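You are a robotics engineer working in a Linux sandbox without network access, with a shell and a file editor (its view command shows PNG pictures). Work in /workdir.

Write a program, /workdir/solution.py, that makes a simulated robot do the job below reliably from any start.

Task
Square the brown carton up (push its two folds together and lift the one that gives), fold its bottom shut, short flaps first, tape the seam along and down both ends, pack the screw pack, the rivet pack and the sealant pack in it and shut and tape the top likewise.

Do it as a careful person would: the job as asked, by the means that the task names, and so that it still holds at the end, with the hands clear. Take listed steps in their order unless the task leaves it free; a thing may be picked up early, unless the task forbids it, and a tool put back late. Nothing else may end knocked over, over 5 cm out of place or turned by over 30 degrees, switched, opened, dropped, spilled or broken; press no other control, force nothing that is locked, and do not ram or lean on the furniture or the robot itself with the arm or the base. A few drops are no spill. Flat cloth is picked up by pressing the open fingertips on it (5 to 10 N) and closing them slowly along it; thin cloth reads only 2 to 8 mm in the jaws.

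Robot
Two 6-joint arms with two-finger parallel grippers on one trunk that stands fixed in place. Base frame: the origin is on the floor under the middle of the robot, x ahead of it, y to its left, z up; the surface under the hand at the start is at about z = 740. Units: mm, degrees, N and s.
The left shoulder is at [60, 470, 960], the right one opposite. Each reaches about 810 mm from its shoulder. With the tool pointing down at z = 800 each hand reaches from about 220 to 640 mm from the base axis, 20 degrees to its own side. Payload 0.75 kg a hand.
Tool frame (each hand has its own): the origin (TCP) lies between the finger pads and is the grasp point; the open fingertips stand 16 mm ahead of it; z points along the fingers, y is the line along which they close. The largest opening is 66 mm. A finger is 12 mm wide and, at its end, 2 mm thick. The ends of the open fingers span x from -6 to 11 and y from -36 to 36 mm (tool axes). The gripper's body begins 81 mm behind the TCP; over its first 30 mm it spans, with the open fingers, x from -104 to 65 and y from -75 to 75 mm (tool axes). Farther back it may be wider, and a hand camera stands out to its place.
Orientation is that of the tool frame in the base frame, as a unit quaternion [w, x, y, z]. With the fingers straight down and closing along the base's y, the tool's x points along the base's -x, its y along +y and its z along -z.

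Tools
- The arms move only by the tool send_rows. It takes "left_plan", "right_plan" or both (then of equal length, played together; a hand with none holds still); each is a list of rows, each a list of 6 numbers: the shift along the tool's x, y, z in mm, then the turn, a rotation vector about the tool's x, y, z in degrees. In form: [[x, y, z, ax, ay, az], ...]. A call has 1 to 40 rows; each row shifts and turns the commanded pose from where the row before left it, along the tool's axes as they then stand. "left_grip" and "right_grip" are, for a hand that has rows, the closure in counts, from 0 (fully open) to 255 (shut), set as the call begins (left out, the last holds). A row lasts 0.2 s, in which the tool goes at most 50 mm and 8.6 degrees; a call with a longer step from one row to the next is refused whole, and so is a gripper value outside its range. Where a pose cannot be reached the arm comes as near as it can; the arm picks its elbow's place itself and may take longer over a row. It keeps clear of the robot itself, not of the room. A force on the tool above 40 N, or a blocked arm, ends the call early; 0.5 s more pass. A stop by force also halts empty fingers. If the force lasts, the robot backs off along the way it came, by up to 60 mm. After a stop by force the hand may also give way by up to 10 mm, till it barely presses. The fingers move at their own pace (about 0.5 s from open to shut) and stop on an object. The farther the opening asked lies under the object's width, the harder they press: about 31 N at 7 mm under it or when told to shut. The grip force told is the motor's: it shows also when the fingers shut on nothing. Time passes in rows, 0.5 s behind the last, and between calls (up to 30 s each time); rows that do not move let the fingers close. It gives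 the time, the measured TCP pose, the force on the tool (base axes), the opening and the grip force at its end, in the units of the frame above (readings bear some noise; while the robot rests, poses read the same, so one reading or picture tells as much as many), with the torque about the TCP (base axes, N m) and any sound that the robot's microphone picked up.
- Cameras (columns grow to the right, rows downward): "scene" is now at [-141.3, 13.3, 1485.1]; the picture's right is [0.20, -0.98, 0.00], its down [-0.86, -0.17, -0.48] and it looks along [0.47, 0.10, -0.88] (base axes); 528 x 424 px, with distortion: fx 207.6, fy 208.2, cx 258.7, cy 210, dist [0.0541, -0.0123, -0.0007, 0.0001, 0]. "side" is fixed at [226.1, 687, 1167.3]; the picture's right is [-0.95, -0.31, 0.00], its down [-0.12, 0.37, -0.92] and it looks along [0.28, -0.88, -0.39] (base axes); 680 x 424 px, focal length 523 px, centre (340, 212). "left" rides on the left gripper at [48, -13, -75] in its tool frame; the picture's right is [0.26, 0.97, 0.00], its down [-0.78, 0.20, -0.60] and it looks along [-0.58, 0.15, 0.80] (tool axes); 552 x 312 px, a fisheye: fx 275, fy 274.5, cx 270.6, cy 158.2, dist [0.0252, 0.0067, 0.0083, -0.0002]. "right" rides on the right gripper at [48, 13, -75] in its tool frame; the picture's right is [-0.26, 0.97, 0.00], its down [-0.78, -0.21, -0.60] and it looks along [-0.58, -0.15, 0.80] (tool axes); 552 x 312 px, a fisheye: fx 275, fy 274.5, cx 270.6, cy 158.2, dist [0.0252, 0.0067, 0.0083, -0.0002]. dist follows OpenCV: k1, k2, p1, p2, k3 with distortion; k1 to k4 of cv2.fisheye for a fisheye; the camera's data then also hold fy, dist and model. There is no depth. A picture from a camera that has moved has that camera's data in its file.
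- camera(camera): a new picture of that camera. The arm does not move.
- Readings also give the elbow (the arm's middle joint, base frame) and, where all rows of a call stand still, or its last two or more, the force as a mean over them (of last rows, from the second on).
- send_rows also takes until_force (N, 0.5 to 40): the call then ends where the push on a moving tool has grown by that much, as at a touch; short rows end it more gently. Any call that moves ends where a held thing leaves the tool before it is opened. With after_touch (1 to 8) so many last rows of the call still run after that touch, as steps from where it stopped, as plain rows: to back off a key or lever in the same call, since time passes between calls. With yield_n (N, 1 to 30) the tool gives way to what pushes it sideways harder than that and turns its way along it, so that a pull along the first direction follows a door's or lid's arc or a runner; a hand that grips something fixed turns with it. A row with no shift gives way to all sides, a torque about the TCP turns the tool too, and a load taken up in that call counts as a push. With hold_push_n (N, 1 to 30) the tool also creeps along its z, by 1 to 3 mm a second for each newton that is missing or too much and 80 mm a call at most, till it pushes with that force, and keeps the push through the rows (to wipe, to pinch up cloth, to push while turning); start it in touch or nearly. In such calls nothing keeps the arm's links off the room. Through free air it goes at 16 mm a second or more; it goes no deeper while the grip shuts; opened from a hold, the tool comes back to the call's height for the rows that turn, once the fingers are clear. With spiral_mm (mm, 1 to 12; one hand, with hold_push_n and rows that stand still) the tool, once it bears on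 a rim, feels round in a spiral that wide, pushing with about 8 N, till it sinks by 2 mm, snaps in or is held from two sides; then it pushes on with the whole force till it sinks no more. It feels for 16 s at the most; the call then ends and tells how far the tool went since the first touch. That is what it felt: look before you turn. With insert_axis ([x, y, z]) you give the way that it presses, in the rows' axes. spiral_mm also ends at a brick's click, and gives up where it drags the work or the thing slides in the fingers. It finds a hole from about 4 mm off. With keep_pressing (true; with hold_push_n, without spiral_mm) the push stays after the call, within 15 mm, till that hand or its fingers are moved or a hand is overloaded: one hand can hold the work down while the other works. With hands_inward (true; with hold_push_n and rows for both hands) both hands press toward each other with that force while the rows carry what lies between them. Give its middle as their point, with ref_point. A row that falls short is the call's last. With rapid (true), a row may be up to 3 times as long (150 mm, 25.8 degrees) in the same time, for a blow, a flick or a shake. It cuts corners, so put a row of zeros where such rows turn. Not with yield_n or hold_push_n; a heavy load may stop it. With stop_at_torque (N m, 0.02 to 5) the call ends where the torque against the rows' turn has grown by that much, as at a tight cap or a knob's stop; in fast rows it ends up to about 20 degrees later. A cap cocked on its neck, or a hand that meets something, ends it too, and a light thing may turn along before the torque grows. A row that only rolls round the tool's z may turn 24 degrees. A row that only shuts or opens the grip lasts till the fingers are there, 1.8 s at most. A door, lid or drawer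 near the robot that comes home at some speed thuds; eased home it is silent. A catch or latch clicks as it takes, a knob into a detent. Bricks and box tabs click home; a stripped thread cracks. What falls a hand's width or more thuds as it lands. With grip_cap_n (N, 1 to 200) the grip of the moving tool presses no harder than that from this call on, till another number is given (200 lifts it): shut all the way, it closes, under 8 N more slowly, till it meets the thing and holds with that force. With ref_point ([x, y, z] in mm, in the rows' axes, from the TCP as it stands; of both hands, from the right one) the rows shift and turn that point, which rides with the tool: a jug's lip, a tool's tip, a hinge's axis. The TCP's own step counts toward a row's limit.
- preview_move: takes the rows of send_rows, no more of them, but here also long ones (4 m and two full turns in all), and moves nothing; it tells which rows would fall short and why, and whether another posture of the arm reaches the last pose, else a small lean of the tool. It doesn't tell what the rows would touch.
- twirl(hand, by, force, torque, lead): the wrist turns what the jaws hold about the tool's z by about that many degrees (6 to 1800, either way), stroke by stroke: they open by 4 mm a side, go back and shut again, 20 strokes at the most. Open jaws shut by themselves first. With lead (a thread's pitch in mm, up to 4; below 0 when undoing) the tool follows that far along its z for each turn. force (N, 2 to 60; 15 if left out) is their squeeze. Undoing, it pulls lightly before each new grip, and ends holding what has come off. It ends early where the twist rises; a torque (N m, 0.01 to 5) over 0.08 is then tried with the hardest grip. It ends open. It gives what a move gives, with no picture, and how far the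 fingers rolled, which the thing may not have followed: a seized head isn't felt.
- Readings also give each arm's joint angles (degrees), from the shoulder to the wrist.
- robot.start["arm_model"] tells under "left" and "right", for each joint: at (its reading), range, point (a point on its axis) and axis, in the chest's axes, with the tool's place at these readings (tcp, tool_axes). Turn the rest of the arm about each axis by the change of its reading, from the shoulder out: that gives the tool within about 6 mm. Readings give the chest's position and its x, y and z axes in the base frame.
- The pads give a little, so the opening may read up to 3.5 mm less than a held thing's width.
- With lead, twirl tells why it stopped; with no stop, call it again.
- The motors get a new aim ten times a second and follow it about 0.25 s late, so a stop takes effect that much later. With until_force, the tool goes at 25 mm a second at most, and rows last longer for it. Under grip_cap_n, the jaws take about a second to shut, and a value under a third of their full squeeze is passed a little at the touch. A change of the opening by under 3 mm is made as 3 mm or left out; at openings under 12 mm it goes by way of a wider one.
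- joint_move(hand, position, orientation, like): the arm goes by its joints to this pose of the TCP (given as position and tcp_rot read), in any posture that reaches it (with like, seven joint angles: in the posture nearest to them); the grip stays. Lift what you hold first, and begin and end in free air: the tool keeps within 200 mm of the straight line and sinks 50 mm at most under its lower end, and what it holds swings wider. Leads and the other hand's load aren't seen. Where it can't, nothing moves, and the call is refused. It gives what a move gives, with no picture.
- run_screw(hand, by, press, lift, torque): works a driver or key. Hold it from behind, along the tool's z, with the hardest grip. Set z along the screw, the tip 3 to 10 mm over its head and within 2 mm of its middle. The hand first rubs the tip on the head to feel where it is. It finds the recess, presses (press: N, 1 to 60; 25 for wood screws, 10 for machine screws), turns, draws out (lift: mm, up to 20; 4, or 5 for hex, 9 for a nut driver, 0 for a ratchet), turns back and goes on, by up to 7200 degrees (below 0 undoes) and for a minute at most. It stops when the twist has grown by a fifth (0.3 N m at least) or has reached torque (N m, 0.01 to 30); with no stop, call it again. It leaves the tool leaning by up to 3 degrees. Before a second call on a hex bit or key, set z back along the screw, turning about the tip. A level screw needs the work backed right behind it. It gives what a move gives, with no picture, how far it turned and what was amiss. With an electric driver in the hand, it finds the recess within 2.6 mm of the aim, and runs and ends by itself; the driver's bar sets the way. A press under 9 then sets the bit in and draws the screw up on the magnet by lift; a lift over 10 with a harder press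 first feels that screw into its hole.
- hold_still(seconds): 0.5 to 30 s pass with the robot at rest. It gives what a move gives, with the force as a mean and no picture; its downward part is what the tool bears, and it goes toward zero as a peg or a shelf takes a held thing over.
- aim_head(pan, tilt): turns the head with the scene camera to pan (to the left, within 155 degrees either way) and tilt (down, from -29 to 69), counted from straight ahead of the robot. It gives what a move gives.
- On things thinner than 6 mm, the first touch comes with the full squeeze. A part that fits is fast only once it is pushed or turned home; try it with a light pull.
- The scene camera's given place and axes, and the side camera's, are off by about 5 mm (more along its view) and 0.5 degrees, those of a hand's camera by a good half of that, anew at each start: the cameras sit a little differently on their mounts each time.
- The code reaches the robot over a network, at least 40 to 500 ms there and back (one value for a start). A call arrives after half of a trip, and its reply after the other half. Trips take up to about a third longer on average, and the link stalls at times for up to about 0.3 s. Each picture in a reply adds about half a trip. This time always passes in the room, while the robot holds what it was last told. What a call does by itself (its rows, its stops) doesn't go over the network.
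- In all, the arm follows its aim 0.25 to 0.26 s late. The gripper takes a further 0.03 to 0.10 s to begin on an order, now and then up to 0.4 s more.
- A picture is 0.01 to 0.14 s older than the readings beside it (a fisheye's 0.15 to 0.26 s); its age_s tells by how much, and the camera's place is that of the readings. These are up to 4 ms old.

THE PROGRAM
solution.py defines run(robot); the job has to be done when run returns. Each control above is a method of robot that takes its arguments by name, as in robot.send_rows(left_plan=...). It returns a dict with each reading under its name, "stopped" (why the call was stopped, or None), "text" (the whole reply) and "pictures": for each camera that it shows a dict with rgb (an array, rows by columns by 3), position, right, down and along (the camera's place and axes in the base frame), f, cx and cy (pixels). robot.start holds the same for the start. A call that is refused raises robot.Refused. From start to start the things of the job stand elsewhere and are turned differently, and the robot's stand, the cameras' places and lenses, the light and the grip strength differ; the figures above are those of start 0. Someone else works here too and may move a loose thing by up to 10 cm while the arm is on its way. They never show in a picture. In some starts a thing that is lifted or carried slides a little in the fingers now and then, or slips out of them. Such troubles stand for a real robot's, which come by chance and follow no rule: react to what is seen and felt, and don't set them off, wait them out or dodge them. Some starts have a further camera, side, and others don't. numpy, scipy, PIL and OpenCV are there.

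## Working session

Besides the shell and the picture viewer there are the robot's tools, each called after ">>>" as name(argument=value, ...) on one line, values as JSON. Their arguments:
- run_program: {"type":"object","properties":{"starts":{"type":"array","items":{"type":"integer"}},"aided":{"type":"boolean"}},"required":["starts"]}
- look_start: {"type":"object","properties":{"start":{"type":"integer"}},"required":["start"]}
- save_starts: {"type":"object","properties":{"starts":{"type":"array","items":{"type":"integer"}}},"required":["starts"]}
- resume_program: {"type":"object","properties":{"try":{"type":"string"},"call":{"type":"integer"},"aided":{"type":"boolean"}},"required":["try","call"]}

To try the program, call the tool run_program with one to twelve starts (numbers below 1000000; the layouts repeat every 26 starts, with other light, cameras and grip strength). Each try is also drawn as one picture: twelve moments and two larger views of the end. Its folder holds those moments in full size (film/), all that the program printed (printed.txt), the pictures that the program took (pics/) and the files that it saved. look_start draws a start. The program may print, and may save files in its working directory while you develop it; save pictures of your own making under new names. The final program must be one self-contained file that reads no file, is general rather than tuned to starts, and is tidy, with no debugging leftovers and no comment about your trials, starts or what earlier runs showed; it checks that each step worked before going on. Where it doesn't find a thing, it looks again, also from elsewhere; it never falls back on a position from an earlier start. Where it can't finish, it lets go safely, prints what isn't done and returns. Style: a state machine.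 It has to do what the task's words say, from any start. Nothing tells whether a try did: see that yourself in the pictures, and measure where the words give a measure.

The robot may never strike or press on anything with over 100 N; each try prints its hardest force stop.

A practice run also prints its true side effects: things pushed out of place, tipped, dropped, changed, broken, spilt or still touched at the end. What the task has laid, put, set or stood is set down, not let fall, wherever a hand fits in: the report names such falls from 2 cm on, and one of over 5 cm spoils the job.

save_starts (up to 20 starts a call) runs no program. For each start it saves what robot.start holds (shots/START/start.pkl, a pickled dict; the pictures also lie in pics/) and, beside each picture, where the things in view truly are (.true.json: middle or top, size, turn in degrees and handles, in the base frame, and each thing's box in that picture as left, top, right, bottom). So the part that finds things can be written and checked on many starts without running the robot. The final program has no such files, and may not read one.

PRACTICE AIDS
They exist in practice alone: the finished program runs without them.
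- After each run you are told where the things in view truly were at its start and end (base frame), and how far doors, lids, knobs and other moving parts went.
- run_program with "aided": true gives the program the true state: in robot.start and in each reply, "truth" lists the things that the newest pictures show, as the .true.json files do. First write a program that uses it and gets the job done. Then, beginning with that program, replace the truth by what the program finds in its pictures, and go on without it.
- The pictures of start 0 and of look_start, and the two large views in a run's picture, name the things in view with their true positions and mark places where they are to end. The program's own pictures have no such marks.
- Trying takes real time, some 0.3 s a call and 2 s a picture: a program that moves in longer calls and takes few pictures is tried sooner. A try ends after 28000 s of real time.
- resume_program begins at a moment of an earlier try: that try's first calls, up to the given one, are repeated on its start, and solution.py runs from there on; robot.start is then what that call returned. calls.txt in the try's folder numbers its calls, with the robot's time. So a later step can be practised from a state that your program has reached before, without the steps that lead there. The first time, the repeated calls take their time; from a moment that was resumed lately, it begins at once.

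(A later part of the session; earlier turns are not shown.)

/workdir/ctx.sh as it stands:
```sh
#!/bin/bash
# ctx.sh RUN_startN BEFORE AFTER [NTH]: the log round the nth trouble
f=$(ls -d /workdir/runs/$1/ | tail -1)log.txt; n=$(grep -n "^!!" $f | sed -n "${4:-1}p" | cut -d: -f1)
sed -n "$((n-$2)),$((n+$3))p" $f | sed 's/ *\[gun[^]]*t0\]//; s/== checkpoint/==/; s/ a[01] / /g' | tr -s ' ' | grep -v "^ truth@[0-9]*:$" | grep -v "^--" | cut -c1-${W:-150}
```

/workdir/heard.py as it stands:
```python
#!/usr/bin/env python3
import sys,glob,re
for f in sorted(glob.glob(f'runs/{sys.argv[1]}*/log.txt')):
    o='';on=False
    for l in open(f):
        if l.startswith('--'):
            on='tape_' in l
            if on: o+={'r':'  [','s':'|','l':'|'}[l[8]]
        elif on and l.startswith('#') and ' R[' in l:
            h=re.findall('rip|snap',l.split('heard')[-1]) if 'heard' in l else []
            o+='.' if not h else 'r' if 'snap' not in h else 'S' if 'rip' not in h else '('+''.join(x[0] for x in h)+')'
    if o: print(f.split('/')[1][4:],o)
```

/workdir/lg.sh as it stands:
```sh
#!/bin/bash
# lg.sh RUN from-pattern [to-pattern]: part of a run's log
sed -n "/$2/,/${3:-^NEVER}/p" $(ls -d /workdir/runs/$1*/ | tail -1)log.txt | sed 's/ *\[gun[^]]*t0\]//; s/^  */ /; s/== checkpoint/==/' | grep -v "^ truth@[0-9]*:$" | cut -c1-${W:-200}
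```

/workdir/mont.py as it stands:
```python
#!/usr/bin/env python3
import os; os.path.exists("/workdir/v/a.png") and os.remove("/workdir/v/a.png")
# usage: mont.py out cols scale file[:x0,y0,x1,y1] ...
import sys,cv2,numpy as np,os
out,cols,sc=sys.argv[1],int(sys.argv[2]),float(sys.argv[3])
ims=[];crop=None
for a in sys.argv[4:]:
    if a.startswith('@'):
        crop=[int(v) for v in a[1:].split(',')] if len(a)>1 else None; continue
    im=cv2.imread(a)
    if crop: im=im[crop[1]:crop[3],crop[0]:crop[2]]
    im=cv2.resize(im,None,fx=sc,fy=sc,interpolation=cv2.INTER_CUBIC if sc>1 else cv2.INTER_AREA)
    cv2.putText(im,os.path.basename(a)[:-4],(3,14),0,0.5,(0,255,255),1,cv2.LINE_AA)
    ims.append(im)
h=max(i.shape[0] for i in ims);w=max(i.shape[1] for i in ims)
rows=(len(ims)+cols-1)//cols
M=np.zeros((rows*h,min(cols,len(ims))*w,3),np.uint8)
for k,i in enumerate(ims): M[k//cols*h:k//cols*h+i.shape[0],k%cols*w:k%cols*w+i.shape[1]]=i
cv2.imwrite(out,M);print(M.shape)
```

>>> run_program(starts=[48,221,26,29,220,35,40,31,33,42,43,44], aided=true)

```text
start 48: the program ran to its end; ended at 372 s after 197 calls; force stops 0; side effects: parcel screws is still touched; parcel rivets is still touched; parcel sealant is still touched; picture: runs/097_start48/film.png
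truly, at the start (base frame, mm): brown carton middle [337.0, -125.0, 742.0], turned -68.0 degrees; screw pack middle [326.0, 148.0, 760.0], turned -61.0 degrees; brown carton inside top [295.0, -142.0, 828.0], turned -68.0 degrees; rivet pack middle [425.0, 275.0, 758.0], turned -95.0 degrees; sealant pack middle [475.0, 166.0, 757.0], turned -85.0 degrees; brown carton left wall middle [324.0, -93.0, 749.0], turned to 2.0 degrees (shut 90.0, open 0.0); brown carton left bottom flap middle [240.0, -126.0, 749.0], turned to 0.0 degrees (shut 90.0, open 0.0); brown carton front bottom flap middle [249.0, -160.0, 742.0], turned to 0.0 degrees (shut 90.0, open 0.0); brown carton left top flap middle [407.0, -60.0, 749.0], turned to 0.0 degrees (shut 90.0, open 0.0); brown carton front top flap middle [424.0, -91.0, 742.0], turned to 0.0 degrees (shut 90.0, open 0.0); brown carton back wall middle [399.0, -283.0, 752.0], turned to 178.0 degrees (shut 90.0, open 0.0); brown carton back bottom flap middle [312.0, -318.0, 752.0], turned to 0.0 degrees (shut 90.0, open 0.0); brown carton back top flap middle [486.0, -249.0, 752.0], turned to 0.0 degrees (shut 90.0, open 0.0); red tape gun middle [411.0, -460.0, 769.0], turned -9.0 degrees
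truly, at the end (base frame, mm): screw pack middle [79.0, -88.0, 853.0], turned -91.0 degrees; brown carton inside top [384.0, -105.0, 828.0], turned -76.0 degrees; rivet pack middle [83.0, 1.0, 851.0], turned -91.0 degrees; sealant pack middle [83.0, 91.0, 850.0], turned -91.0 degrees; red tape gun middle [411.0, -460.0, 769.0], turned -9.0 degrees
truly, parts that move: brown carton left wall turns from 90 (shut) to 0 (open) degrees: 2 at the start, 2 to 2 on the way, 2 at the end; brown carton left bottom flap turns from 90 (shut) to 0 (open) degrees: 0 at the start, 0 to 0 on the way, 0 at the end; brown carton front bottom flap turns from 90 (shut) to 0 (open) degrees: 0 at the start, 0 to 0 on the way, 0 at the end; brown carton left top flap turns from 90 (shut) to 0 (open) degrees: 0 at the start, 0 to 0 on the way, 0 at the end; brown carton front top flap turns from 90 (shut) to 0 (open) degrees: 0 at the start, 0 to 0 on the way, 0 at the end; brown carton back wall turns from 90 (shut) to 0 (open) degrees: 178 at the start, 178 to 178 on the way, 178 at the end; brown carton back bottom flap turns from 90 (shut) to 0 (open) degrees: 0 at the start, 0 to 0 on the way, 0 at the end; brown carton back top flap turns from 90 (shut) to 0 (open) degrees: 0 at the start, -1.1 to 0 on the way, -1 at the end
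Not done: squaring the carton up, shutting and taping its bottom, packing the screw pack, packing the rivet pack, packing the sealant pack, shutting and taping its top

start 221: the program ran to its end; ended at 1042 s after 475 calls; force stops 0; side effects: none; picture: runs/097_start221/film.png
truly, at the start (base frame, mm): brown carton middle [387.0, -268.0, 742.0], turned -107.0 degrees; screw pack middle [306.0, -41.0, 760.0], turned -10.0 degrees; brown carton inside top [345.0, -254.0, 828.0], turned -107.0 degrees; rivet pack middle [342.0, 84.0, 758.0], turned -78.0 degrees; sealant pack middle [436.0, -50.0, 757.0], turned -83.0 degrees; brown carton back wall middle [337.0, -430.0, 752.0], turned to 178.0 degrees (shut 90.0, open 0.0); brown carton back top flap middle [426.0, -458.0, 752.0], turned to 0.0 degrees (shut 90.0, open 0.0); brown carton back bottom flap middle [247.0, -402.0, 752.0], turned to 0.0 degrees (shut 90.0, open 0.0); brown carton left bottom flap middle [312.0, -207.0, 749.0], turned to 0.0 degrees (shut 90.0, open 0.0); brown carton left wall middle [398.0, -234.0, 749.0], turned to 2.0 degrees (shut 90.0, open 0.0); brown carton front top flap middle [477.0, -296.0, 742.0], turned to 0.0 degrees (shut 90.0, open 0.0); brown carton front bottom flap middle [298.0, -240.0, 742.0], turned to 0.0 degrees (shut 90.0, open 0.0); red tape gun middle [434.0, -649.0, 769.0], turned -3.0 degrees; brown carton left top flap middle [484.0, -261.0, 749.0], turned to 0.0 degrees (shut 90.0, open 0.0); carton leaflet middle [713.0, -215.0, 873.0], turned -89.0 degrees
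truly, at the end (base frame, mm): brown carton middle [483.0, -135.0, 792.0], turned -76.0 degrees; brown carton right top flap middle [417.0, -236.0, 839.0], turned to 90.0 degrees (shut 90.0, open 0.0); brown carton right wall middle [429.0, -277.0, 792.0], turned to 87.7 degrees (shut 90.0, open 0.0); brown carton back top flap middle [358.0, -173.0, 843.0], turned to 90.2 degrees (shut 90.0, open 0.0)
truly, parts that move: brown carton back wall turns from 90 (shut) to 0 (open) degrees: 178 at the start, 89.6 to 178 on the way, 92.3 at the end; brown carton back top flap turns from 90 (shut) to 0 (open) degrees: 0 at the start, -1.5 to 90.3 on the way, 90.2 at the end; brown carton back bottom flap turns from 90 (shut) to 0 (open) degrees: 0 at the start, -8.7 to 90.3 on the way, 90 at the end; brown carton left bottom flap turns from 90 (shut) to 0 (open) degrees: 0 at the start, 0 to 108.8 on the way, 89.7 at the end; brown carton left wall turns from 90 (shut) to 0 (open) degrees: 2 at the start, 2 to 90.5 on the way, 87.7 at the end; brown carton front top flap turns from 90 (shut) to 0 (open) degrees: 0 at the start, -1.7 to 90.3 on the way, 90.3 at the end; brown carton front bottom flap turns from 90 (shut) to 0 (open) degrees: 0 at the start, -1 to 90.3 on the way, 90 at the end; brown carton left top flap turns from 90 (shut) to 0 (open) degrees: 0 at the start, -0.5 to 111.6 on the way, 90 at the end

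start 26: the program ran to its end; ended at 1006 s after 473 calls; force stops 0; side effects: none; picture: runs/097_start26/film.png
truly, at the start (base frame, mm): brown carton middle [480.0, -120.0, 742.0], turned -119.0 degrees; screw pack middle [335.0, 146.0, 760.0], turned -3.0 degrees; brown carton inside top [441.0, -99.0, 828.0], turned -119.0 degrees; rivet pack middle [428.0, 231.0, 758.0], turned -87.0 degrees; sealant pack middle [552.0, 128.0, 757.0], turned -63.0 degrees; brown carton back bottom flap middle [316.0, -225.0, 752.0], turned to 0.0 degrees (shut 90.0, open 0.0); brown carton front bottom flap middle [398.0, -76.0, 742.0], turned to 0.0 degrees (shut 90.0, open 0.0); brown carton left bottom flap middle [418.0, -47.0, 749.0], turned to 0.0 degrees (shut 90.0, open 0.0); brown carton right bottom flap middle [303.0, -257.0, 745.0], turned to -0.0 degrees (shut 90.0, open 0.0); brown carton back wall middle [399.0, -270.0, 752.0], turned to 178.0 degrees (shut 90.0, open 0.0); brown carton left wall middle [497.0, -90.0, 749.0], turned to 2.0 degrees (shut 90.0, open 0.0); brown carton back top flap middle [481.0, -315.0, 752.0], turned to 0.0 degrees (shut 90.0, open 0.0); brown carton front top flap middle [562.0, -165.0, 742.0], turned to 0.0 degrees (shut 90.0, open 0.0); brown carton left top flap middle [576.0, -133.0, 749.0], turned to 0.0 degrees (shut 90.0, open 0.0)
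truly, at the end (base frame, mm): brown carton middle [493.0, -132.0, 792.0], turned -75.0 degrees; brown carton right top flap middle [428.0, -234.0, 839.0], turned to 90.0 degrees (shut 90.0, open 0.0); red tape gun middle [475.0, -535.0, 769.0], turned -4.0 degrees; brown carton right wall middle [441.0, -275.0, 792.0], turned to 87.8 degrees (shut 90.0, open 0.0); brown carton back top flap middle [368.0, -171.0, 843.0], turned to 90.2 degrees (shut 90.0, open 0.0)
truly, parts that move: brown carton back bottom flap turns from 90 (shut) to 0 (open) degrees: 0 at the start, -8.6 to 90.3 on the way, 90 at the end; brown carton front bottom flap turns from 90 (shut) to 0 (open) degrees: 0 at the start, -0.1 to 90.3 on the way, 90 at the end; brown carton left bottom flap turns from 90 (shut) to 0 (open) degrees: 0 at the start, 0 to 111.5 on the way, 89.7 at the end; brown carton right bottom flap turns from 90 (shut) to 0 (open) degrees: -0 at the start, -1 to 109.2 on the way, 89.7 at the end; brown carton back wall turns from 90 (shut) to 0 (open) degrees: 178 at the start, 89.4 to 178 on the way, 92.2 at the end; brown carton left wall turns from 90 (shut) to 0 (open) degrees: 2 at the start, 2 to 90.6 on the way, 87.8 at the end; brown carton back top flap turns from 90 (shut) to 0 (open) degrees: 0 at the start, -1 to 90.3 on the way, 90.2 at the end; brown carton front top flap turns from 90 (shut) to 0 (open) degrees: 0 at the start, -0.1 to 90.3 on the way, 90.3 at the end

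start 29: the program ran to its end; ended at 960 s after 465 calls; force stops 0; side effects: none; picture: runs/097_start29/film.png
truly, at the start (base frame, mm): screw pack middle [387.0, 134.0, 760.0], turned -93.0 degrees; brown carton inside top [451.0, -110.0, 828.0], turned -120.0 degrees; rivet pack middle [421.0, 228.0, 758.0], turned -92.0 degrees; sealant pack middle [520.0, 119.0, 757.0], turned 143.0 degrees; brown carton left bottom flap middle [429.0, -57.0, 749.0], turned to 0.0 degrees (shut 90.0, open 0.0); brown carton front bottom flap middle [408.0, -86.0, 742.0], turned to 0.0 degrees (shut 90.0, open 0.0); brown carton back bottom flap middle [323.0, -233.0, 752.0], turned to 0.0 degrees (shut 90.0, open 0.0); brown carton left wall middle [507.0, -102.0, 749.0], turned to 2.0 degrees (shut 90.0, open 0.0); brown carton back wall middle [405.0, -280.0, 752.0], turned to 178.0 degrees (shut 90.0, open 0.0); brown carton left top flap middle [585.0, -147.0, 749.0], turned to 0.0 degrees (shut 90.0, open 0.0); brown carton front top flap middle [571.0, -179.0, 742.0], turned to 0.0 degrees (shut 90.0, open 0.0); brown carton back top flap middle [486.0, -326.0, 752.0], turned to 0.0 degrees (shut 90.0, open 0.0)
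truly, at the end (base frame, mm): brown carton middle [498.0, -138.0, 792.0], turned -79.0 degrees; brown carton right top flap middle [427.0, -236.0, 839.0], turned to 90.0 degrees (shut 90.0, open 0.0); red tape gun middle [460.0, -527.0, 769.0], turned 8.0 degrees; brown carton right wall middle [437.0, -278.0, 792.0], turned to 87.7 degrees (shut 90.0, open 0.0)
truly, parts that move: brown carton left bottom flap turns from 90 (shut) to 0 (open) degrees: 0 at the start, 0 to 93.6 on the way, 89.7 at the end; brown carton front bottom flap turns from 90 (shut) to 0 (open) degrees: 0 at the start, -1.5 to 90.3 on the way, 90 at the end; brown carton back bottom flap turns from 90 (shut) to 0 (open) degrees: 0 at the start, -8 to 90.3 on the way, 90 at the end; brown carton left wall turns from 90 (shut) to 0 (open) degrees: 2 at the start, 2 to 90.4 on the way, 87.7 at the end; brown carton back wall turns from 90 (shut) to 0 (open) degrees: 178 at the start, 89.6 to 178 on the way, 92.3 at the end; brown carton left top flap turns from 90 (shut) to 0 (open) degrees: 0 at the start, -0.1 to 99.8 on the way, 90 at the end; brown carton front top flap turns from 90 (shut) to 0 (open) degrees: 0 at the start, -0.7 to 90.3 on the way, 90.3 at the end; brown carton back top flap turns from 90 (shut) to 0 (open) degrees: 0 at the start, -1.1 to 90.3 on the way, 90.2 at the end

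start 220: the program ran to its end; ended at 1042 s after 473 calls; force stops 0; side effects: none; picture: runs/097_start220/film.png
truly, at the start (base frame, mm): brown carton middle [381.0, -161.0, 742.0], turned -107.0 degrees; screw pack middle [345.0, 113.0, 760.0], turned -9.0 degrees; brown carton inside top [339.0, -147.0, 828.0], turned -107.0 degrees; rivet pack middle [338.0, 214.0, 758.0], turned -89.0 degrees; sealant pack middle [489.0, 155.0, 757.0], turned -37.0 degrees; brown carton left bottom flap middle [306.0, -101.0, 749.0], turned to 0.0 degrees (shut 90.0, open 0.0); brown carton front bottom flap middle [292.0, -133.0, 742.0], turned to 0.0 degrees (shut 90.0, open 0.0); brown carton left wall middle [392.0, -127.0, 749.0], turned to 2.0 degrees (shut 90.0, open 0.0); brown carton back bottom flap middle [242.0, -295.0, 752.0], turned to 0.0 degrees (shut 90.0, open 0.0); brown carton back wall middle [332.0, -323.0, 752.0], turned to 178.0 degrees (shut 90.0, open 0.0); brown carton left top flap middle [478.0, -153.0, 749.0], turned to 0.0 degrees (shut 90.0, open 0.0); brown carton front top flap middle [471.0, -188.0, 742.0], turned to 0.0 degrees (shut 90.0, open 0.0); brown carton back top flap middle [421.0, -350.0, 752.0], turned to 0.0 degrees (shut 90.0, open 0.0)
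truly, at the end (base frame, mm): brown carton middle [477.0, -134.0, 792.0], turned -76.0 degrees; brown carton right top flap middle [411.0, -235.0, 839.0], turned to 90.0 degrees (shut 90.0, open 0.0); red tape gun middle [425.0, -547.0, 769.0], turned 2.0 degrees; brown carton right wall middle [423.0, -277.0, 792.0], turned to 87.8 degrees (shut 90.0, open 0.0); brown carton back top flap middle [352.0, -172.0, 843.0], turned to 90.2 degrees (shut 90.0, open 0.0)
truly, parts that move: brown carton left bottom flap turns from 90 (shut) to 0 (open) degrees: 0 at the start, 0 to 107 on the way, 89.7 at the end; brown carton front bottom flap turns from 90 (shut) to 0 (open) degrees: 0 at the start, -0.5 to 90.3 on the way, 90 at the end; brown carton left wall turns from 90 (shut) to 0 (open) degrees: 2 at the start, 2 to 91.2 on the way, 87.8 at the end; brown carton back bottom flap turns from 90 (shut) to 0 (open) degrees: 0 at the start, -8.3 to 90.3 on the way, 90 at the end; brown carton back wall turns from 90 (shut) to 0 (open) degrees: 178 at the start, 88.8 to 178 on the way, 92.2 at the end; brown carton left top flap turns from 90 (shut) to 0 (open) degrees: 0 at the start, -0.3 to 111.2 on the way, 90 at the end; brown carton front top flap turns from 90 (shut) to 0 (open) degrees: 0 at the start, -1.7 to 90.3 on the way, 90.3 at the end; brown carton back top flap turns from 90 (shut) to 0 (open) degrees: 0 at the start, -1.4 to 90.3 on the way, 90.2 at the end

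start 35: the program ran to its end; ended at 975 s after 474 calls; force stops 0; side effects: none; picture: runs/097_start35/film.png
truly, at the start (base frame, mm): brown carton middle [413.0, -271.0, 742.0], turned -85.0 degrees; screw pack middle [304.0, -30.0, 760.0], turned 162.0 degrees; brown carton inside top [369.0, -275.0, 828.0], turned -85.0 degrees; rivet pack middle [426.0, 76.0, 758.0], turned -80.0 degrees; sealant pack middle [516.0, -46.0, 757.0], turned -14.0 degrees; brown carton back wall middle [427.0, -441.0, 752.0], turned to 178.0 degrees (shut 90.0, open 0.0); brown carton back bottom flap middle [334.0, -448.0, 752.0], turned to 0.0 degrees (shut 90.0, open 0.0); brown carton front bottom flap middle [320.0, -279.0, 742.0], turned to 0.0 degrees (shut 90.0, open 0.0); brown carton left wall middle [410.0, -236.0, 749.0], turned to 2.0 degrees (shut 90.0, open 0.0); brown carton left bottom flap middle [321.0, -244.0, 749.0], turned to 0.0 degrees (shut 90.0, open 0.0); brown carton right wall middle [430.0, -476.0, 745.0], turned to 2.0 degrees (shut 90.0, open 0.0); brown carton right bottom flap middle [340.0, -483.0, 745.0], turned to -0.0 degrees (shut 90.0, open 0.0); brown carton back top flap middle [521.0, -433.0, 752.0], turned to 0.0 degrees (shut 90.0, open 0.0); brown carton front top flap middle [507.0, -264.0, 742.0], turned to 0.0 degrees (shut 90.0, open 0.0); brown carton left top flap middle [500.0, -229.0, 749.0], turned to 0.0 degrees (shut 90.0, open 0.0); brown carton right top flap middle [520.0, -468.0, 745.0], turned to -0.0 degrees (shut 90.0, open 0.0)
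truly, at the end (base frame, mm): brown carton middle [483.0, -143.0, 792.0], turned -75.0 degrees; brown carton right top flap middle [419.0, -244.0, 839.0], turned to 90.0 degrees (shut 90.0, open 0.0); brown carton right wall middle [431.0, -286.0, 792.0], turned to 87.8 degrees (shut 90.0, open 0.0); brown carton back top flap middle [359.0, -182.0, 843.0], turned to 90.2 degrees (shut 90.0, open 0.0); red tape gun middle [408.0, -657.0, 769.0], turned -3.0 degrees
truly, parts that move: brown carton back wall turns from 90 (shut) to 0 (open) degrees: 178 at the start, 90.2 to 178 on the way, 92.2 at the end; brown carton back bottom flap turns from 90 (shut) to 0 (open) degrees: 0 at the start, -8.2 to 90.3 on the way, 90 at the end; brown carton front bottom flap turns from 90 (shut) to 0 (open) degrees: 0 at the start, -1.4 to 90.3 on the way, 90 at the end; brown carton left wall turns from 90 (shut) to 0 (open) degrees: 2 at the start, 2 to 89.8 on the way, 87.8 at the end; brown carton left bottom flap turns from 90 (shut) to 0 (open) degrees: 0 at the start, 0 to 115.5 on the way, 89.7 at the end; brown carton right wall turns from 90 (shut) to 0 (open) degrees: 2 at the start, 2 to 89.8 on the way, 87.8 at the end; brown carton right bottom flap turns from 90 (shut) to 0 (open) degrees: -0 at the start, -0 to 105.4 on the way, 89.7 at the end; brown carton back top flap turns from 90 (shut) to 0 (open) degrees: 0 at the start, -1 to 90.3 on the way, 90.2 at the end

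start 40: the program ran to its end; ended at 1263 s after 557 calls; force stops 0; side effects: none; picture: runs/097_start40/film.png
truly, at the start (base frame, mm): brown carton middle [397.0, -245.0, 742.0], turned -20.0 degrees; screw pack middle [359.0, -44.0, 760.0], turned -115.0 degrees; brown carton inside top [382.0, -287.0, 828.0], turned -20.0 degrees; rivet pack middle [349.0, 72.0, 758.0], turned -84.0 degrees; sealant pack middle [522.0, -12.0, 757.0], turned 46.0 degrees; brown carton back bottom flap middle [525.0, -391.0, 752.0], turned to 0.0 degrees (shut 90.0, open 0.0); brown carton front bottom flap middle [365.0, -333.0, 742.0], turned to 0.0 degrees (shut 90.0, open 0.0); brown carton right bottom flap middle [559.0, -400.0, 745.0], turned to -0.0 degrees (shut 90.0, open 0.0); brown carton left bottom flap middle [334.0, -318.0, 749.0], turned to 0.0 degrees (shut 90.0, open 0.0); brown carton back wall middle [557.0, -303.0, 752.0], turned to 178.0 degrees (shut 90.0, open 0.0); brown carton left wall middle [364.0, -233.0, 749.0], turned to 2.0 degrees (shut 90.0, open 0.0); brown carton left top flap middle [395.0, -148.0, 749.0], turned to 0.0 degrees (shut 90.0, open 0.0); brown carton back top flap middle [589.0, -215.0, 752.0], turned to 0.0 degrees (shut 90.0, open 0.0); red tape gun middle [426.0, -662.0, 769.0], turned 4.0 degrees; brown carton front top flap middle [429.0, -157.0, 742.0], turned to 0.0 degrees (shut 90.0, open 0.0)
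truly, at the end (base frame, mm): brown carton middle [486.0, -135.0, 792.0], turned -76.0 degrees; brown carton right top flap middle [420.0, -236.0, 839.0], turned to 90.0 degrees (shut 90.0, open 0.0); brown carton right wall middle [432.0, -278.0, 792.0], turned to 87.8 degrees (shut 90.0, open 0.0); brown carton back top flap middle [361.0, -173.0, 843.0], turned to 90.2 degrees (shut 90.0, open 0.0)
truly, parts that move: brown carton back bottom flap turns from 90 (shut) to 0 (open) degrees: 0 at the start, -8.6 to 90.3 on the way, 90 at the end; brown carton front bottom flap turns from 90 (shut) to 0 (open) degrees: 0 at the start, -0.5 to 90.3 on the way, 90 at the end; brown carton right bottom flap turns from 90 (shut) to 0 (open) degrees: -0 at the start, -0.9 to 93.5 on the way, 89.7 at the end; brown carton left bottom flap turns from 90 (shut) to 0 (open) degrees: 0 at the start, 0 to 111.3 on the way, 89.7 at the end; brown carton back wall turns from 90 (shut) to 0 (open) degrees: 178 at the start, 89 to 178 on the way, 92.2 at the end; brown carton left wall turns from 90 (shut) to 0 (open) degrees: 2 at the start, 2 to 91.1 on the way, 87.8 at the end; brown carton left top flap turns from 90 (shut) to 0 (open) degrees: 0 at the start, -0.3 to 112.1 on the way, 90 at the end; brown carton back top flap turns from 90 (shut) to 0 (open) degrees: 0 at the start, -0.7 to 90.3 on the way, 90.2 at the end

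start 31: the program ran to its end; ended at 1406 s after 609 calls; force stops 0; side effects: none; picture: runs/097_start31/film.png
truly, at the start (base frame, mm): brown carton middle [507.0, -209.0, 742.0], turned -95.0 degrees; screw pack middle [311.0, 74.0, 760.0], turned 59.0 degrees; brown carton inside top [462.0, -205.0, 828.0], turned -95.0 degrees; rivet pack middle [382.0, 189.0, 758.0], turned -88.0 degrees; sealant pack middle [483.0, 64.0, 757.0], turned -86.0 degrees; brown carton left bottom flap middle [420.0, -166.0, 749.0], turned to 0.0 degrees (shut 90.0, open 0.0); brown carton front bottom flap middle [413.0, -201.0, 742.0], turned to 0.0 degrees (shut 90.0, open 0.0); brown carton left wall middle [510.0, -174.0, 749.0], turned to 2.0 degrees (shut 90.0, open 0.0); brown carton back bottom flap middle [399.0, -370.0, 752.0], turned to 0.0 degrees (shut 90.0, open 0.0); brown carton back wall middle [493.0, -378.0, 752.0], turned to 178.0 degrees (shut 90.0, open 0.0); brown carton right bottom flap middle [400.0, -406.0, 745.0], turned to -0.0 degrees (shut 90.0, open 0.0); brown carton left top flap middle [599.0, -181.0, 749.0], turned to 0.0 degrees (shut 90.0, open 0.0); brown carton front top flap middle [600.0, -216.0, 742.0], turned to 0.0 degrees (shut 90.0, open 0.0); brown carton back top flap middle [586.0, -386.0, 752.0], turned to 0.0 degrees (shut 90.0, open 0.0); carton leaflet middle [744.0, -62.0, 873.0], turned -72.0 degrees; red tape gun middle [459.0, -568.0, 769.0], turned 3.0 degrees
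truly, at the end (base frame, mm): brown carton middle [491.0, -133.0, 792.0], turned -77.0 degrees; screw pack middle [435.0, -96.0, 767.0], turned 16.0 degrees; brown carton right top flap middle [423.0, -232.0, 840.0], turned to 88.9 degrees (shut 90.0, open 0.0); brown carton back top flap middle [357.0, -170.0, 869.0], turned to 53.1 degrees (shut 90.0, open 0.0); brown carton right wall middle [434.0, -274.0, 792.0], turned to 87.8 degrees (shut 90.0, open 0.0); red tape gun middle [514.0, -566.0, 769.0], turned 3.0 degrees
truly, parts that move: brown carton left bottom flap turns from 90 (shut) to 0 (open) degrees: 0 at the start, 0 to 109.9 on the way, 89.7 at the end; brown carton front bottom flap turns from 90 (shut) to 0 (open) degrees: 0 at the start, -3.5 to 90.3 on the way, 90 at the end; brown carton left wall turns from 90 (shut) to 0 (open) degrees: 2 at the start, 2 to 90.8 on the way, 87.8 at the end; brown carton back bottom flap turns from 90 (shut) to 0 (open) degrees: 0 at the start, -7.4 to 90.3 on the way, 90 at the end; brown carton back wall turns from 90 (shut) to 0 (open) degrees: 178 at the start, 89.2 to 178 on the way, 92.2 at the end; brown carton right bottom flap turns from 90 (shut) to 0 (open) degrees: -0 at the start, -0 to 103.8 on the way, 89.7 at the end; brown carton left top flap turns from 90 (shut) to 0 (open) degrees: 0 at the start, -0.1 to 102.2 on the way, 88.9 at the end; brown carton front top flap turns from 90 (shut) to 0 (open) degrees: 0 at the start, -3 to 90.3 on the way, 53 at the end
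Not done: tape is not seen down both ends of the bottom seam
Not done: shutting and taping its top

start 33: the program ran to its end; ended at 1039 s after 468 calls; force stops 0; side effects: none; picture: runs/097_start33/film.png
truly, at the start (base frame, mm): brown carton middle [438.0, -223.0, 742.0], turned -87.0 degrees; screw pack middle [332.0, -5.0, 760.0], turned -50.0 degrees; brown carton inside top [393.0, -226.0, 828.0], turned -87.0 degrees; rivet pack middle [456.0, 118.0, 758.0], turned -74.0 degrees; sealant pack middle [535.0, 8.0, 757.0], turned -88.0 degrees; brown carton left bottom flap middle [346.0, -193.0, 749.0], turned to 0.0 degrees (shut 90.0, open 0.0); brown carton left wall middle [436.0, -188.0, 749.0], turned to 2.0 degrees (shut 90.0, open 0.0); brown carton front bottom flap middle [344.0, -228.0, 742.0], turned to 0.0 degrees (shut 90.0, open 0.0); brown carton left top flap middle [526.0, -184.0, 749.0], turned to 0.0 degrees (shut 90.0, open 0.0); brown carton back bottom flap middle [352.0, -398.0, 752.0], turned to 0.0 degrees (shut 90.0, open 0.0); brown carton front top flap middle [531.0, -219.0, 742.0], turned to 0.0 degrees (shut 90.0, open 0.0); brown carton back wall middle [446.0, -393.0, 752.0], turned to 178.0 degrees (shut 90.0, open 0.0); brown carton right bottom flap middle [358.0, -433.0, 745.0], turned to -0.0 degrees (shut 90.0, open 0.0); brown carton right wall middle [448.0, -428.0, 745.0], turned to 2.0 degrees (shut 90.0, open 0.0); brown carton back top flap middle [540.0, -388.0, 752.0], turned to 0.0 degrees (shut 90.0, open 0.0); brown carton right top flap middle [538.0, -424.0, 745.0], turned to -0.0 degrees (shut 90.0, open 0.0)
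truly, at the end (base frame, mm): brown carton middle [488.0, -138.0, 792.0], turned -77.0 degrees; brown carton right top flap middle [420.0, -237.0, 839.0], turned to 90.0 degrees (shut 90.0, open 0.0); brown carton right wall middle [431.0, -279.0, 792.0], turned to 87.7 degrees (shut 90.0, open 0.0); brown carton back top flap middle [362.0, -173.0, 843.0], turned to 90.2 degrees (shut 90.0, open 0.0)
truly, parts that move: brown carton left bottom flap turns from 90 (shut) to 0 (open) degrees: 0 at the start, 0 to 99.4 on the way, 89.7 at the end; brown carton left wall turns from 90 (shut) to 0 (open) degrees: 2 at the start, 2 to 90.3 on the way, 87.7 at the end; brown carton front bottom flap turns from 90 (shut) to 0 (open) degrees: 0 at the start, -0.6 to 90.3 on the way, 90 at the end; brown carton left top flap turns from 90 (shut) to 0 (open) degrees: 0 at the start, -0.3 to 106.9 on the way, 90 at the end; brown carton back bottom flap turns from 90 (shut) to 0 (open) degrees: 0 at the start, -7.9 to 90.3 on the way, 90 at the end; brown carton front top flap turns from 90 (shut) to 0 (open) degrees: 0 at the start, 0 to 90.3 on the way, 90.3 at the end; brown carton back wall turns from 90 (shut) to 0 (open) degrees: 178 at the start, 89.7 to 178 on the way, 92.3 at the end; brown carton right bottom flap turns from 90 (shut) to 0 (open) degrees: -0 at the start, -0.5 to 108.2 on the way, 89.7 at the end

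start 42: the program ran to its end; ended at 1121 s after 482 calls; force stops 0; side effects: none; picture: runs/097_start42/film.png
truly, at the start (base frame, mm): brown carton middle [436.0, -211.0, 742.0], turned -94.0 degrees; screw pack middle [320.0, 26.0, 760.0], turned -114.0 degrees; brown carton inside top [392.0, -208.0, 828.0], turned -94.0 degrees; rivet pack middle [347.0, 119.0, 758.0], turned -107.0 degrees; sealant pack middle [514.0, 20.0, 757.0], turned -34.0 degrees; brown carton left bottom flap middle [349.0, -170.0, 749.0], turned to 0.0 degrees (shut 90.0, open 0.0); brown carton left wall middle [438.0, -176.0, 749.0], turned to 2.0 degrees (shut 90.0, open 0.0); brown carton back bottom flap middle [331.0, -374.0, 752.0], turned to 0.0 degrees (shut 90.0, open 0.0); brown carton front bottom flap middle [343.0, -205.0, 742.0], turned to 0.0 degrees (shut 90.0, open 0.0); brown carton back wall middle [425.0, -381.0, 752.0], turned to 178.0 degrees (shut 90.0, open 0.0); brown carton left top flap middle [528.0, -182.0, 749.0], turned to 0.0 degrees (shut 90.0, open 0.0); brown carton back top flap middle [519.0, -387.0, 752.0], turned to 0.0 degrees (shut 90.0, open 0.0); brown carton front top flap middle [530.0, -217.0, 742.0], turned to 0.0 degrees (shut 90.0, open 0.0)
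truly, at the end (base frame, mm): brown carton middle [483.0, -134.0, 792.0], turned -76.0 degrees; brown carton right top flap middle [416.0, -234.0, 839.0], turned to 90.0 degrees (shut 90.0, open 0.0); brown carton right wall middle [428.0, -276.0, 792.0], turned to 87.7 degrees (shut 90.0, open 0.0); red tape gun middle [391.0, -622.0, 769.0], turned 6.0 degrees; brown carton back top flap middle [357.0, -171.0, 843.0], turned to 90.2 degrees (shut 90.0, open 0.0)
truly, parts that move: brown carton left bottom flap turns from 90 (shut) to 0 (open) degrees: 0 at the start, 0 to 112.2 on the way, 89.7 at the end; brown carton left wall turns from 90 (shut) to 0 (open) degrees: 2 at the start, 2 to 90.2 on the way, 87.7 at the end; brown carton back bottom flap turns from 90 (shut) to 0 (open) degrees: 0 at the start, -8 to 90.3 on the way, 90 at the end; brown carton front bottom flap turns from 90 (shut) to 0 (open) degrees: 0 at the start, -0.5 to 90.3 on the way, 90 at the end; brown carton back wall turns from 90 (shut) to 0 (open) degrees: 178 at the start, 89.7 to 178 on the way, 92.3 at the end; brown carton left top flap turns from 90 (shut) to 0 (open) degrees: 0 at the start, -0.2 to 110 on the way, 90 at the end; brown carton back top flap turns from 90 (shut) to 0 (open) degrees: 0 at the start, -0.6 to 90.3 on the way, 90.2 at the end; brown carton front top flap turns from 90 (shut) to 0 (open) degrees: 0 at the start, 0 to 90.3 on the way, 90.3 at the end

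start 43: the program ran to its end; ended at 1055 s after 513 calls; force stops 0; side effects: none; picture: runs/097_start43/film.png
truly, at the start (base frame, mm): screw pack middle [351.0, -55.0, 760.0], turned 163.0 degrees; brown carton inside top [453.0, -244.0, 828.0], turned -110.0 degrees; rivet pack middle [416.0, 86.0, 758.0], turned -93.0 degrees; sealant pack middle [526.0, -26.0, 757.0], turned 164.0 degrees; brown carton back wall middle [436.0, -419.0, 752.0], turned to 178.0 degrees (shut 90.0, open 0.0); brown carton back bottom flap middle [348.0, -387.0, 752.0], turned to 0.0 degrees (shut 90.0, open 0.0); brown carton back top flap middle [524.0, -451.0, 752.0], turned to 0.0 degrees (shut 90.0, open 0.0); brown carton right bottom flap middle [340.0, -421.0, 745.0], turned to -0.0 degrees (shut 90.0, open 0.0); brown carton front bottom flap middle [406.0, -227.0, 742.0], turned to 0.0 degrees (shut 90.0, open 0.0); brown carton front top flap middle [583.0, -292.0, 742.0], turned to 0.0 degrees (shut 90.0, open 0.0); brown carton left wall middle [507.0, -226.0, 749.0], turned to 2.0 degrees (shut 90.0, open 0.0); brown carton left bottom flap middle [422.0, -195.0, 749.0], turned to 0.0 degrees (shut 90.0, open 0.0); brown carton left top flap middle [591.0, -257.0, 749.0], turned to 0.0 degrees (shut 90.0, open 0.0); red tape gun middle [465.0, -690.0, 769.0], turned 4.0 degrees
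truly, at the end (base frame, mm): brown carton middle [481.0, -135.0, 792.0], turned -79.0 degrees; brown carton right top flap middle [409.0, -232.0, 839.0], turned to 90.0 degrees (shut 90.0, open 0.0); brown carton right wall middle [419.0, -275.0, 792.0], turned to 87.8 degrees (shut 90.0, open 0.0); brown carton back top flap middle [354.0, -166.0, 843.0], turned to 90.2 degrees (shut 90.0, open 0.0)
truly, parts that move: brown carton back wall turns from 90 (shut) to 0 (open) degrees: 178 at the start, 90.3 to 178 on the way, 92.2 at the end; brown carton back bottom flap turns from 90 (shut) to 0 (open) degrees: 0 at the start, -7.8 to 90.3 on the way, 90 at the end; brown carton back top flap turns from 90 (shut) to 0 (open) degrees: 0 at the start, -1.2 to 90.3 on the way, 90.2 at the end; brown carton right bottom flap turns from 90 (shut) to 0 (open) degrees: -0 at the start, -0.5 to 105.9 on the way, 89.7 at the end; brown carton front bottom flap turns from 90 (shut) to 0 (open) degrees: 0 at the start, -1.5 to 90.3 on the way, 90 at the end; brown carton front top flap turns from 90 (shut) to 0 (open) degrees: 0 at the start, -0.1 to 90.3 on the way, 90.3 at the end; brown carton left wall turns from 90 (shut) to 0 (open) degrees: 2 at the start, 2 to 89.7 on the way, 87.8 at the end; brown carton left bottom flap turns from 90 (shut) to 0 (open) degrees: 0 at the start, 0 to 95.1 on the way, 89.7 at the end

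start 44: the program ran to its end; ended at 947 s after 480 calls; force stops 0; side effects: none; picture: runs/097_start44/film.png
truly, at the start (base frame, mm): brown carton middle [449.0, -107.0, 742.0], turned -71.0 degrees; screw pack middle [339.0, 102.0, 760.0], turned 69.0 degrees; brown carton inside top [407.0, -122.0, 828.0], turned -71.0 degrees; rivet pack middle [458.0, 218.0, 758.0], turned -76.0 degrees; sealant pack middle [596.0, 115.0, 757.0], turned -71.0 degrees; brown carton left bottom flap middle [353.0, -104.0, 749.0], turned to 0.0 degrees (shut 90.0, open 0.0); brown carton front bottom flap middle [361.0, -138.0, 742.0], turned to 0.0 degrees (shut 90.0, open 0.0); brown carton left wall middle [438.0, -74.0, 749.0], turned to 2.0 degrees (shut 90.0, open 0.0); brown carton left top flap middle [523.0, -44.0, 749.0], turned to 0.0 degrees (shut 90.0, open 0.0); brown carton front top flap middle [538.0, -76.0, 742.0], turned to 0.0 degrees (shut 90.0, open 0.0); brown carton back bottom flap middle [417.0, -299.0, 752.0], turned to 0.0 degrees (shut 90.0, open 0.0); brown carton back wall middle [506.0, -267.0, 752.0], turned to 178.0 degrees (shut 90.0, open 0.0); brown carton right bottom flap middle [433.0, -330.0, 745.0], turned to -0.0 degrees (shut 90.0, open 0.0); brown carton right wall middle [518.0, -301.0, 745.0], turned to 2.0 degrees (shut 90.0, open 0.0)
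truly, at the end (base frame, mm): brown carton middle [492.0, -129.0, 792.0], turned -76.0 degrees; brown carton right top flap middle [426.0, -229.0, 839.0], turned to 90.0 degrees (shut 90.0, open 0.0); red tape gun middle [474.0, -522.0, 769.0], turned -1.0 degrees; brown carton right wall middle [437.0, -271.0, 792.0], turned to 87.7 degrees (shut 90.0, open 0.0); brown carton back top flap middle [367.0, -166.0, 843.0], turned to 90.2 degrees (shut 90.0, open 0.0)
truly, parts that move: brown carton left bottom flap turns from 90 (shut) to 0 (open) degrees: 0 at the start, 0 to 111.8 on the way, 89.7 at the end; brown carton front bottom flap turns from 90 (shut) to 0 (open) degrees: 0 at the start, -1 to 90.3 on the way, 90 at the end; brown carton left wall turns from 90 (shut) to 0 (open) degrees: 2 at the start, 2 to 90.2 on the way, 87.7 at the end; brown carton left top flap turns from 90 (shut) to 0 (open) degrees: 0 at the start, -0.2 to 109.8 on the way, 90 at the end; brown carton front top flap turns from 90 (shut) to 0 (open) degrees: 0 at the start, 0 to 90.3 on the way, 90.3 at the end; brown carton back bottom flap turns from 90 (shut) to 0 (open) degrees: 0 at the start, -7.9 to 90.3 on the way, 90 at the end; brown carton back wall turns from 90 (shut) to 0 (open) degrees: 178 at the start, 89.8 to 178 on the way, 92.3 at the end; brown carton right bottom flap turns from 90 (shut) to 0 (open) degrees: -0 at the start, -0.6 to 103.8 on the way, 89.7 at the end
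```

```bash
cd /workdir; rm -rf src_bak13 && cp -r src src_bak13; grep "^!!" runs/097*/log.txt | sed 's/runs.097_start//; s/.log.txt:!!\( dev.Trouble\)\?//' | cut -c1-100 | uniq -c | tr -s ' ' | tr '\n' ';'; echo; ./heard.py 097; for f in runs/097*/log.txt; do echo -n "${f:14:3} "; grep "^\[" $f | grep -v "{" | tr -d '[]' | awk '{printf "%d,%d,%d ", $1,$2,$4}'; echo; done
```

```text
 1 220 DONE; 1 221 DONE; 1 26 DONE; 1 29 DONE; 1 31: the tape gun has met something on its way; 1 31 gave up; 1 33 DONE; 1 35 DONE; 2 40: an arm was stopped on its way; 1 40 DONE; 1 42 DONE; 1 43: an arm was stopped on its way; 1 43: the sealant pack is no longer where it was; 1 43 DONE; 1 44: the rivet pack is no longer where it was; 1 44 DONE; 3 48: the carton has not opened; 1 48 gave up;
start220   [.r..rr|rrr|..r.r.r.S.  [.r..rr|rrr|..r.r..r.S
start221   [...r.r|rrr|..r.r....S  [..rr.r|rrr|..r.r.r..S
start26   [..r.rr|rrr|..r.r.r.S.  [..rr.r|rrr|.r.r.r.S.
start29   [..r.r.|rrr|..r..rr.S.  [..r.rr|rrr|......r.r.r.S.
start31   [..r.r.r|rrr|.............S.  [..r.r.|rrr|.............S.  [.r...rr|rrr|.............S.  [r
start33   [..rr.r|rrr|.r.rr...S  [.r..rr|rrr|..r.r.r..S
start35   [..rr.r|rrr|.r.r....S  [..r.rr.|rrr|.r.r....S
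start40   [.r.r.r|rrr|..r.rr...S  [..rr.r|rrr|..r.r...S.
start42   [..r.rr|rrr|.r.r.r..S  [.(rsr)rr(sr)rr|(sr)rr|.......rr.r..S.
start43   [..r.rr|rrr|.......rr.r..S.  [..rr.r|rrr|.....r.r.r.S.
start44   [..r..r|rrr|..r.r...S.  [..rr.r|rrr|..r.r..rS.
220 93,47,26 22,13,24 17,11,2 -3,-3,1 
221 84,156,27 -9,-1,17 -23,-2,4 4,4,0 
26/ 23,2,38 -15,-2,14 -31,-8,3 2,4,-4 
29/ 11,8,39 -9,5,9 -16,2,0 
31/ -43,96,14 -1,-1,7 -8,-5,0 
33/ 5,110,6 -3,23,7 -8,20,-1 1,-4,0 
35/ 20,159,4 10,5,23 -14,3,8 -22,-1,2 3,4,-4 
40/ -46,72,-59 5,-1,-51 28,11,-25 44,14,-4 -4,-3,2 
42/ 19,104,13 -6,-3,10 -16,-8,1 5,6,0 
43/ -15,151,29 0,4,31 -9,0,1 
44/ -36,0,-8 -28,0,1 5,4,2 
48/ 78,49,-12 -2,-6,2 0,19,-2 -2,-9,2 0,22,-4 -2,-8,2 
```

```bash
cd /workdir && W=130 ./ctx.sh 097_start48 12 0 1 | head -9; W=130 ./ctx.sh 097_start48 9 -3 2; echo 31; grep -m2 "seat \[" runs/097_start31/log.txt | tail -1; grep -A3 -m1 "^-- keep_shut" runs/097_start31/log.txt | tail -1;  W=100 ./lg.sh 097_start31 "after tape_seam" "after tape_left_end" | head -17 | sed -n '3,4p;6p;9p;12p;15,16p' | tr -s ' '; grep -m1 "{'left'" runs/097_start31/log.txt | cut -c50-200; grep "tape \[" runs/097_start31/log.txt | head -2;  ls runs/097_start48/*side.png | head -3 | tr '\n' ' '
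```

```text
#118 t208 L[421 84 827] e[0 -2 1] F[0 0 2] w4 R[483 -371 831] e[2 1 0] F[1 0 2] w45
#119 t210 L[420 83 762] e[-1 1 -1] F[-3 3 3] w4 R[483 -368 769] e[2 0 0] F[1 0 2] w45
#120 t211 L[422 82 758] e[1 1 3] F[-7 10 15] w4 R[483 -369 761] e[2 -1 -1] F[0 0 1] w45
#122 t221 L[398 41 761] e[-24 -30 5] a3 F[0 -1 2] w4 R[465 -307 789] e[-13 46 3] a4 F[1 1 1] w45
#124 t224 L[409 54 758] e[-13 -17 1] a2 F[0 -2 3] w4 R[468 -308 842] e[-7 19 -4] a3 F[0 3 -4] w45
339.2565337109989 -20.89608350358884
#126 t228 L[410 53 758] e[-13 -17 1] a2 F[-2 -5 4] w3 R[478 -351 760] e[-1 5 -1] F[-1 0 2] w45
 192, in square
!! dev.Trouble: the carton has not opened
#151 t274 L[423 85 758] e[0 0 3] F[-6 8 14] w4 R[481 -365 761] e[2 0 0] F[0 0 2] w45
#153 t284 L[400 44 762] e[-24 -31 5] a4 F[1 -2 2] w4 R[463 -303 789] e[-13 47 3] a4 F[1 0 1] w45
#155 t288 L[399 49 757] e[-26 -25 1] a4 F[-3 -4 5] w3 R[465 -304 842] e[-9 20 -4] a3 F[1 0 -4] w45
337.34447680909875 -16.30195305415259
#157 t291 L[401 49 759] e[-24 -25 1] a4 F[-4 -5 7] w3 R[475 -347 760] e[-2 5 -1] F[0 0 2] w45
31
      seat [-6.9  2.7  0.3 -2.8  1. ] 0.9141313
      carton [404 -157] y-72 c90 moved [-1 -5 -5] fit 0.98 err [-6 -2 0 2]
#246 t567 R[298 138 1002] e[-6 3 -10] a1 F[1 11 -6] w22 g21
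#247 t568 R[314 129 1012] e[9 -4 -1] a1 F[2 10 -7] w22 g21
#249 t570 R[304 134 1011] e[-1 0 -1] a1 F[0 6 -8] w22 g22
#252 t573 R[304 133 1010] e[0 -1 -1] a0 F[0 3 -7] w22 g21
#255 t576 R[303 134 1009] e[-1 0 -1] a0 F[0 0 -8] w22 g20
#258 t580 R[305 135 1038] e[1 1 -7] a1 F[1 0 -7] w22 g22
#259 t588 L[373 472 1173] e[-1 2 -2] a1 F[0 -1 -3] w30
 {'left': array([-0.1, -0.4,  0.4,  0.1,  1.4,  2. ]), 'right': array([ 1.8, -0.7,  0.6, -3.8,  0.4,  4. ])} [ 501.  -205.3  740. ]
      tape [165 173 170 163] [107 105 105 104] [97 98 100]
      tape [166 170 173 162] [110 109 109 109] [104 104 106]
runs/097_start48/p123_side.png runs/097_start48/p125_side.png runs/097_start48/p127_side.png 
```

```bash
cd /workdir && ls runs/097_start31/film | tr '\n' ' '; grep -A2 "^-- tape_left_end" runs/097_start31/log.txt | grep -o " t[0-9]* " | tr '\n' ' '; ./mont.py v/a.png 2 1.1 runs/097_start48/p123_side.png runs/097_start48/p125_side.png
```

```text
00_0s.png 01_145s.png 02_248s.png 03_469s.png 04_640s.png 05_906s.png 06_1021s.png 07_1115s.png 08_1169s.png 09_1253s.png 10_1306s.png 11_1406s.png  t567   t568   t760   t761   t952   t954  (466, 1496, 3)
```

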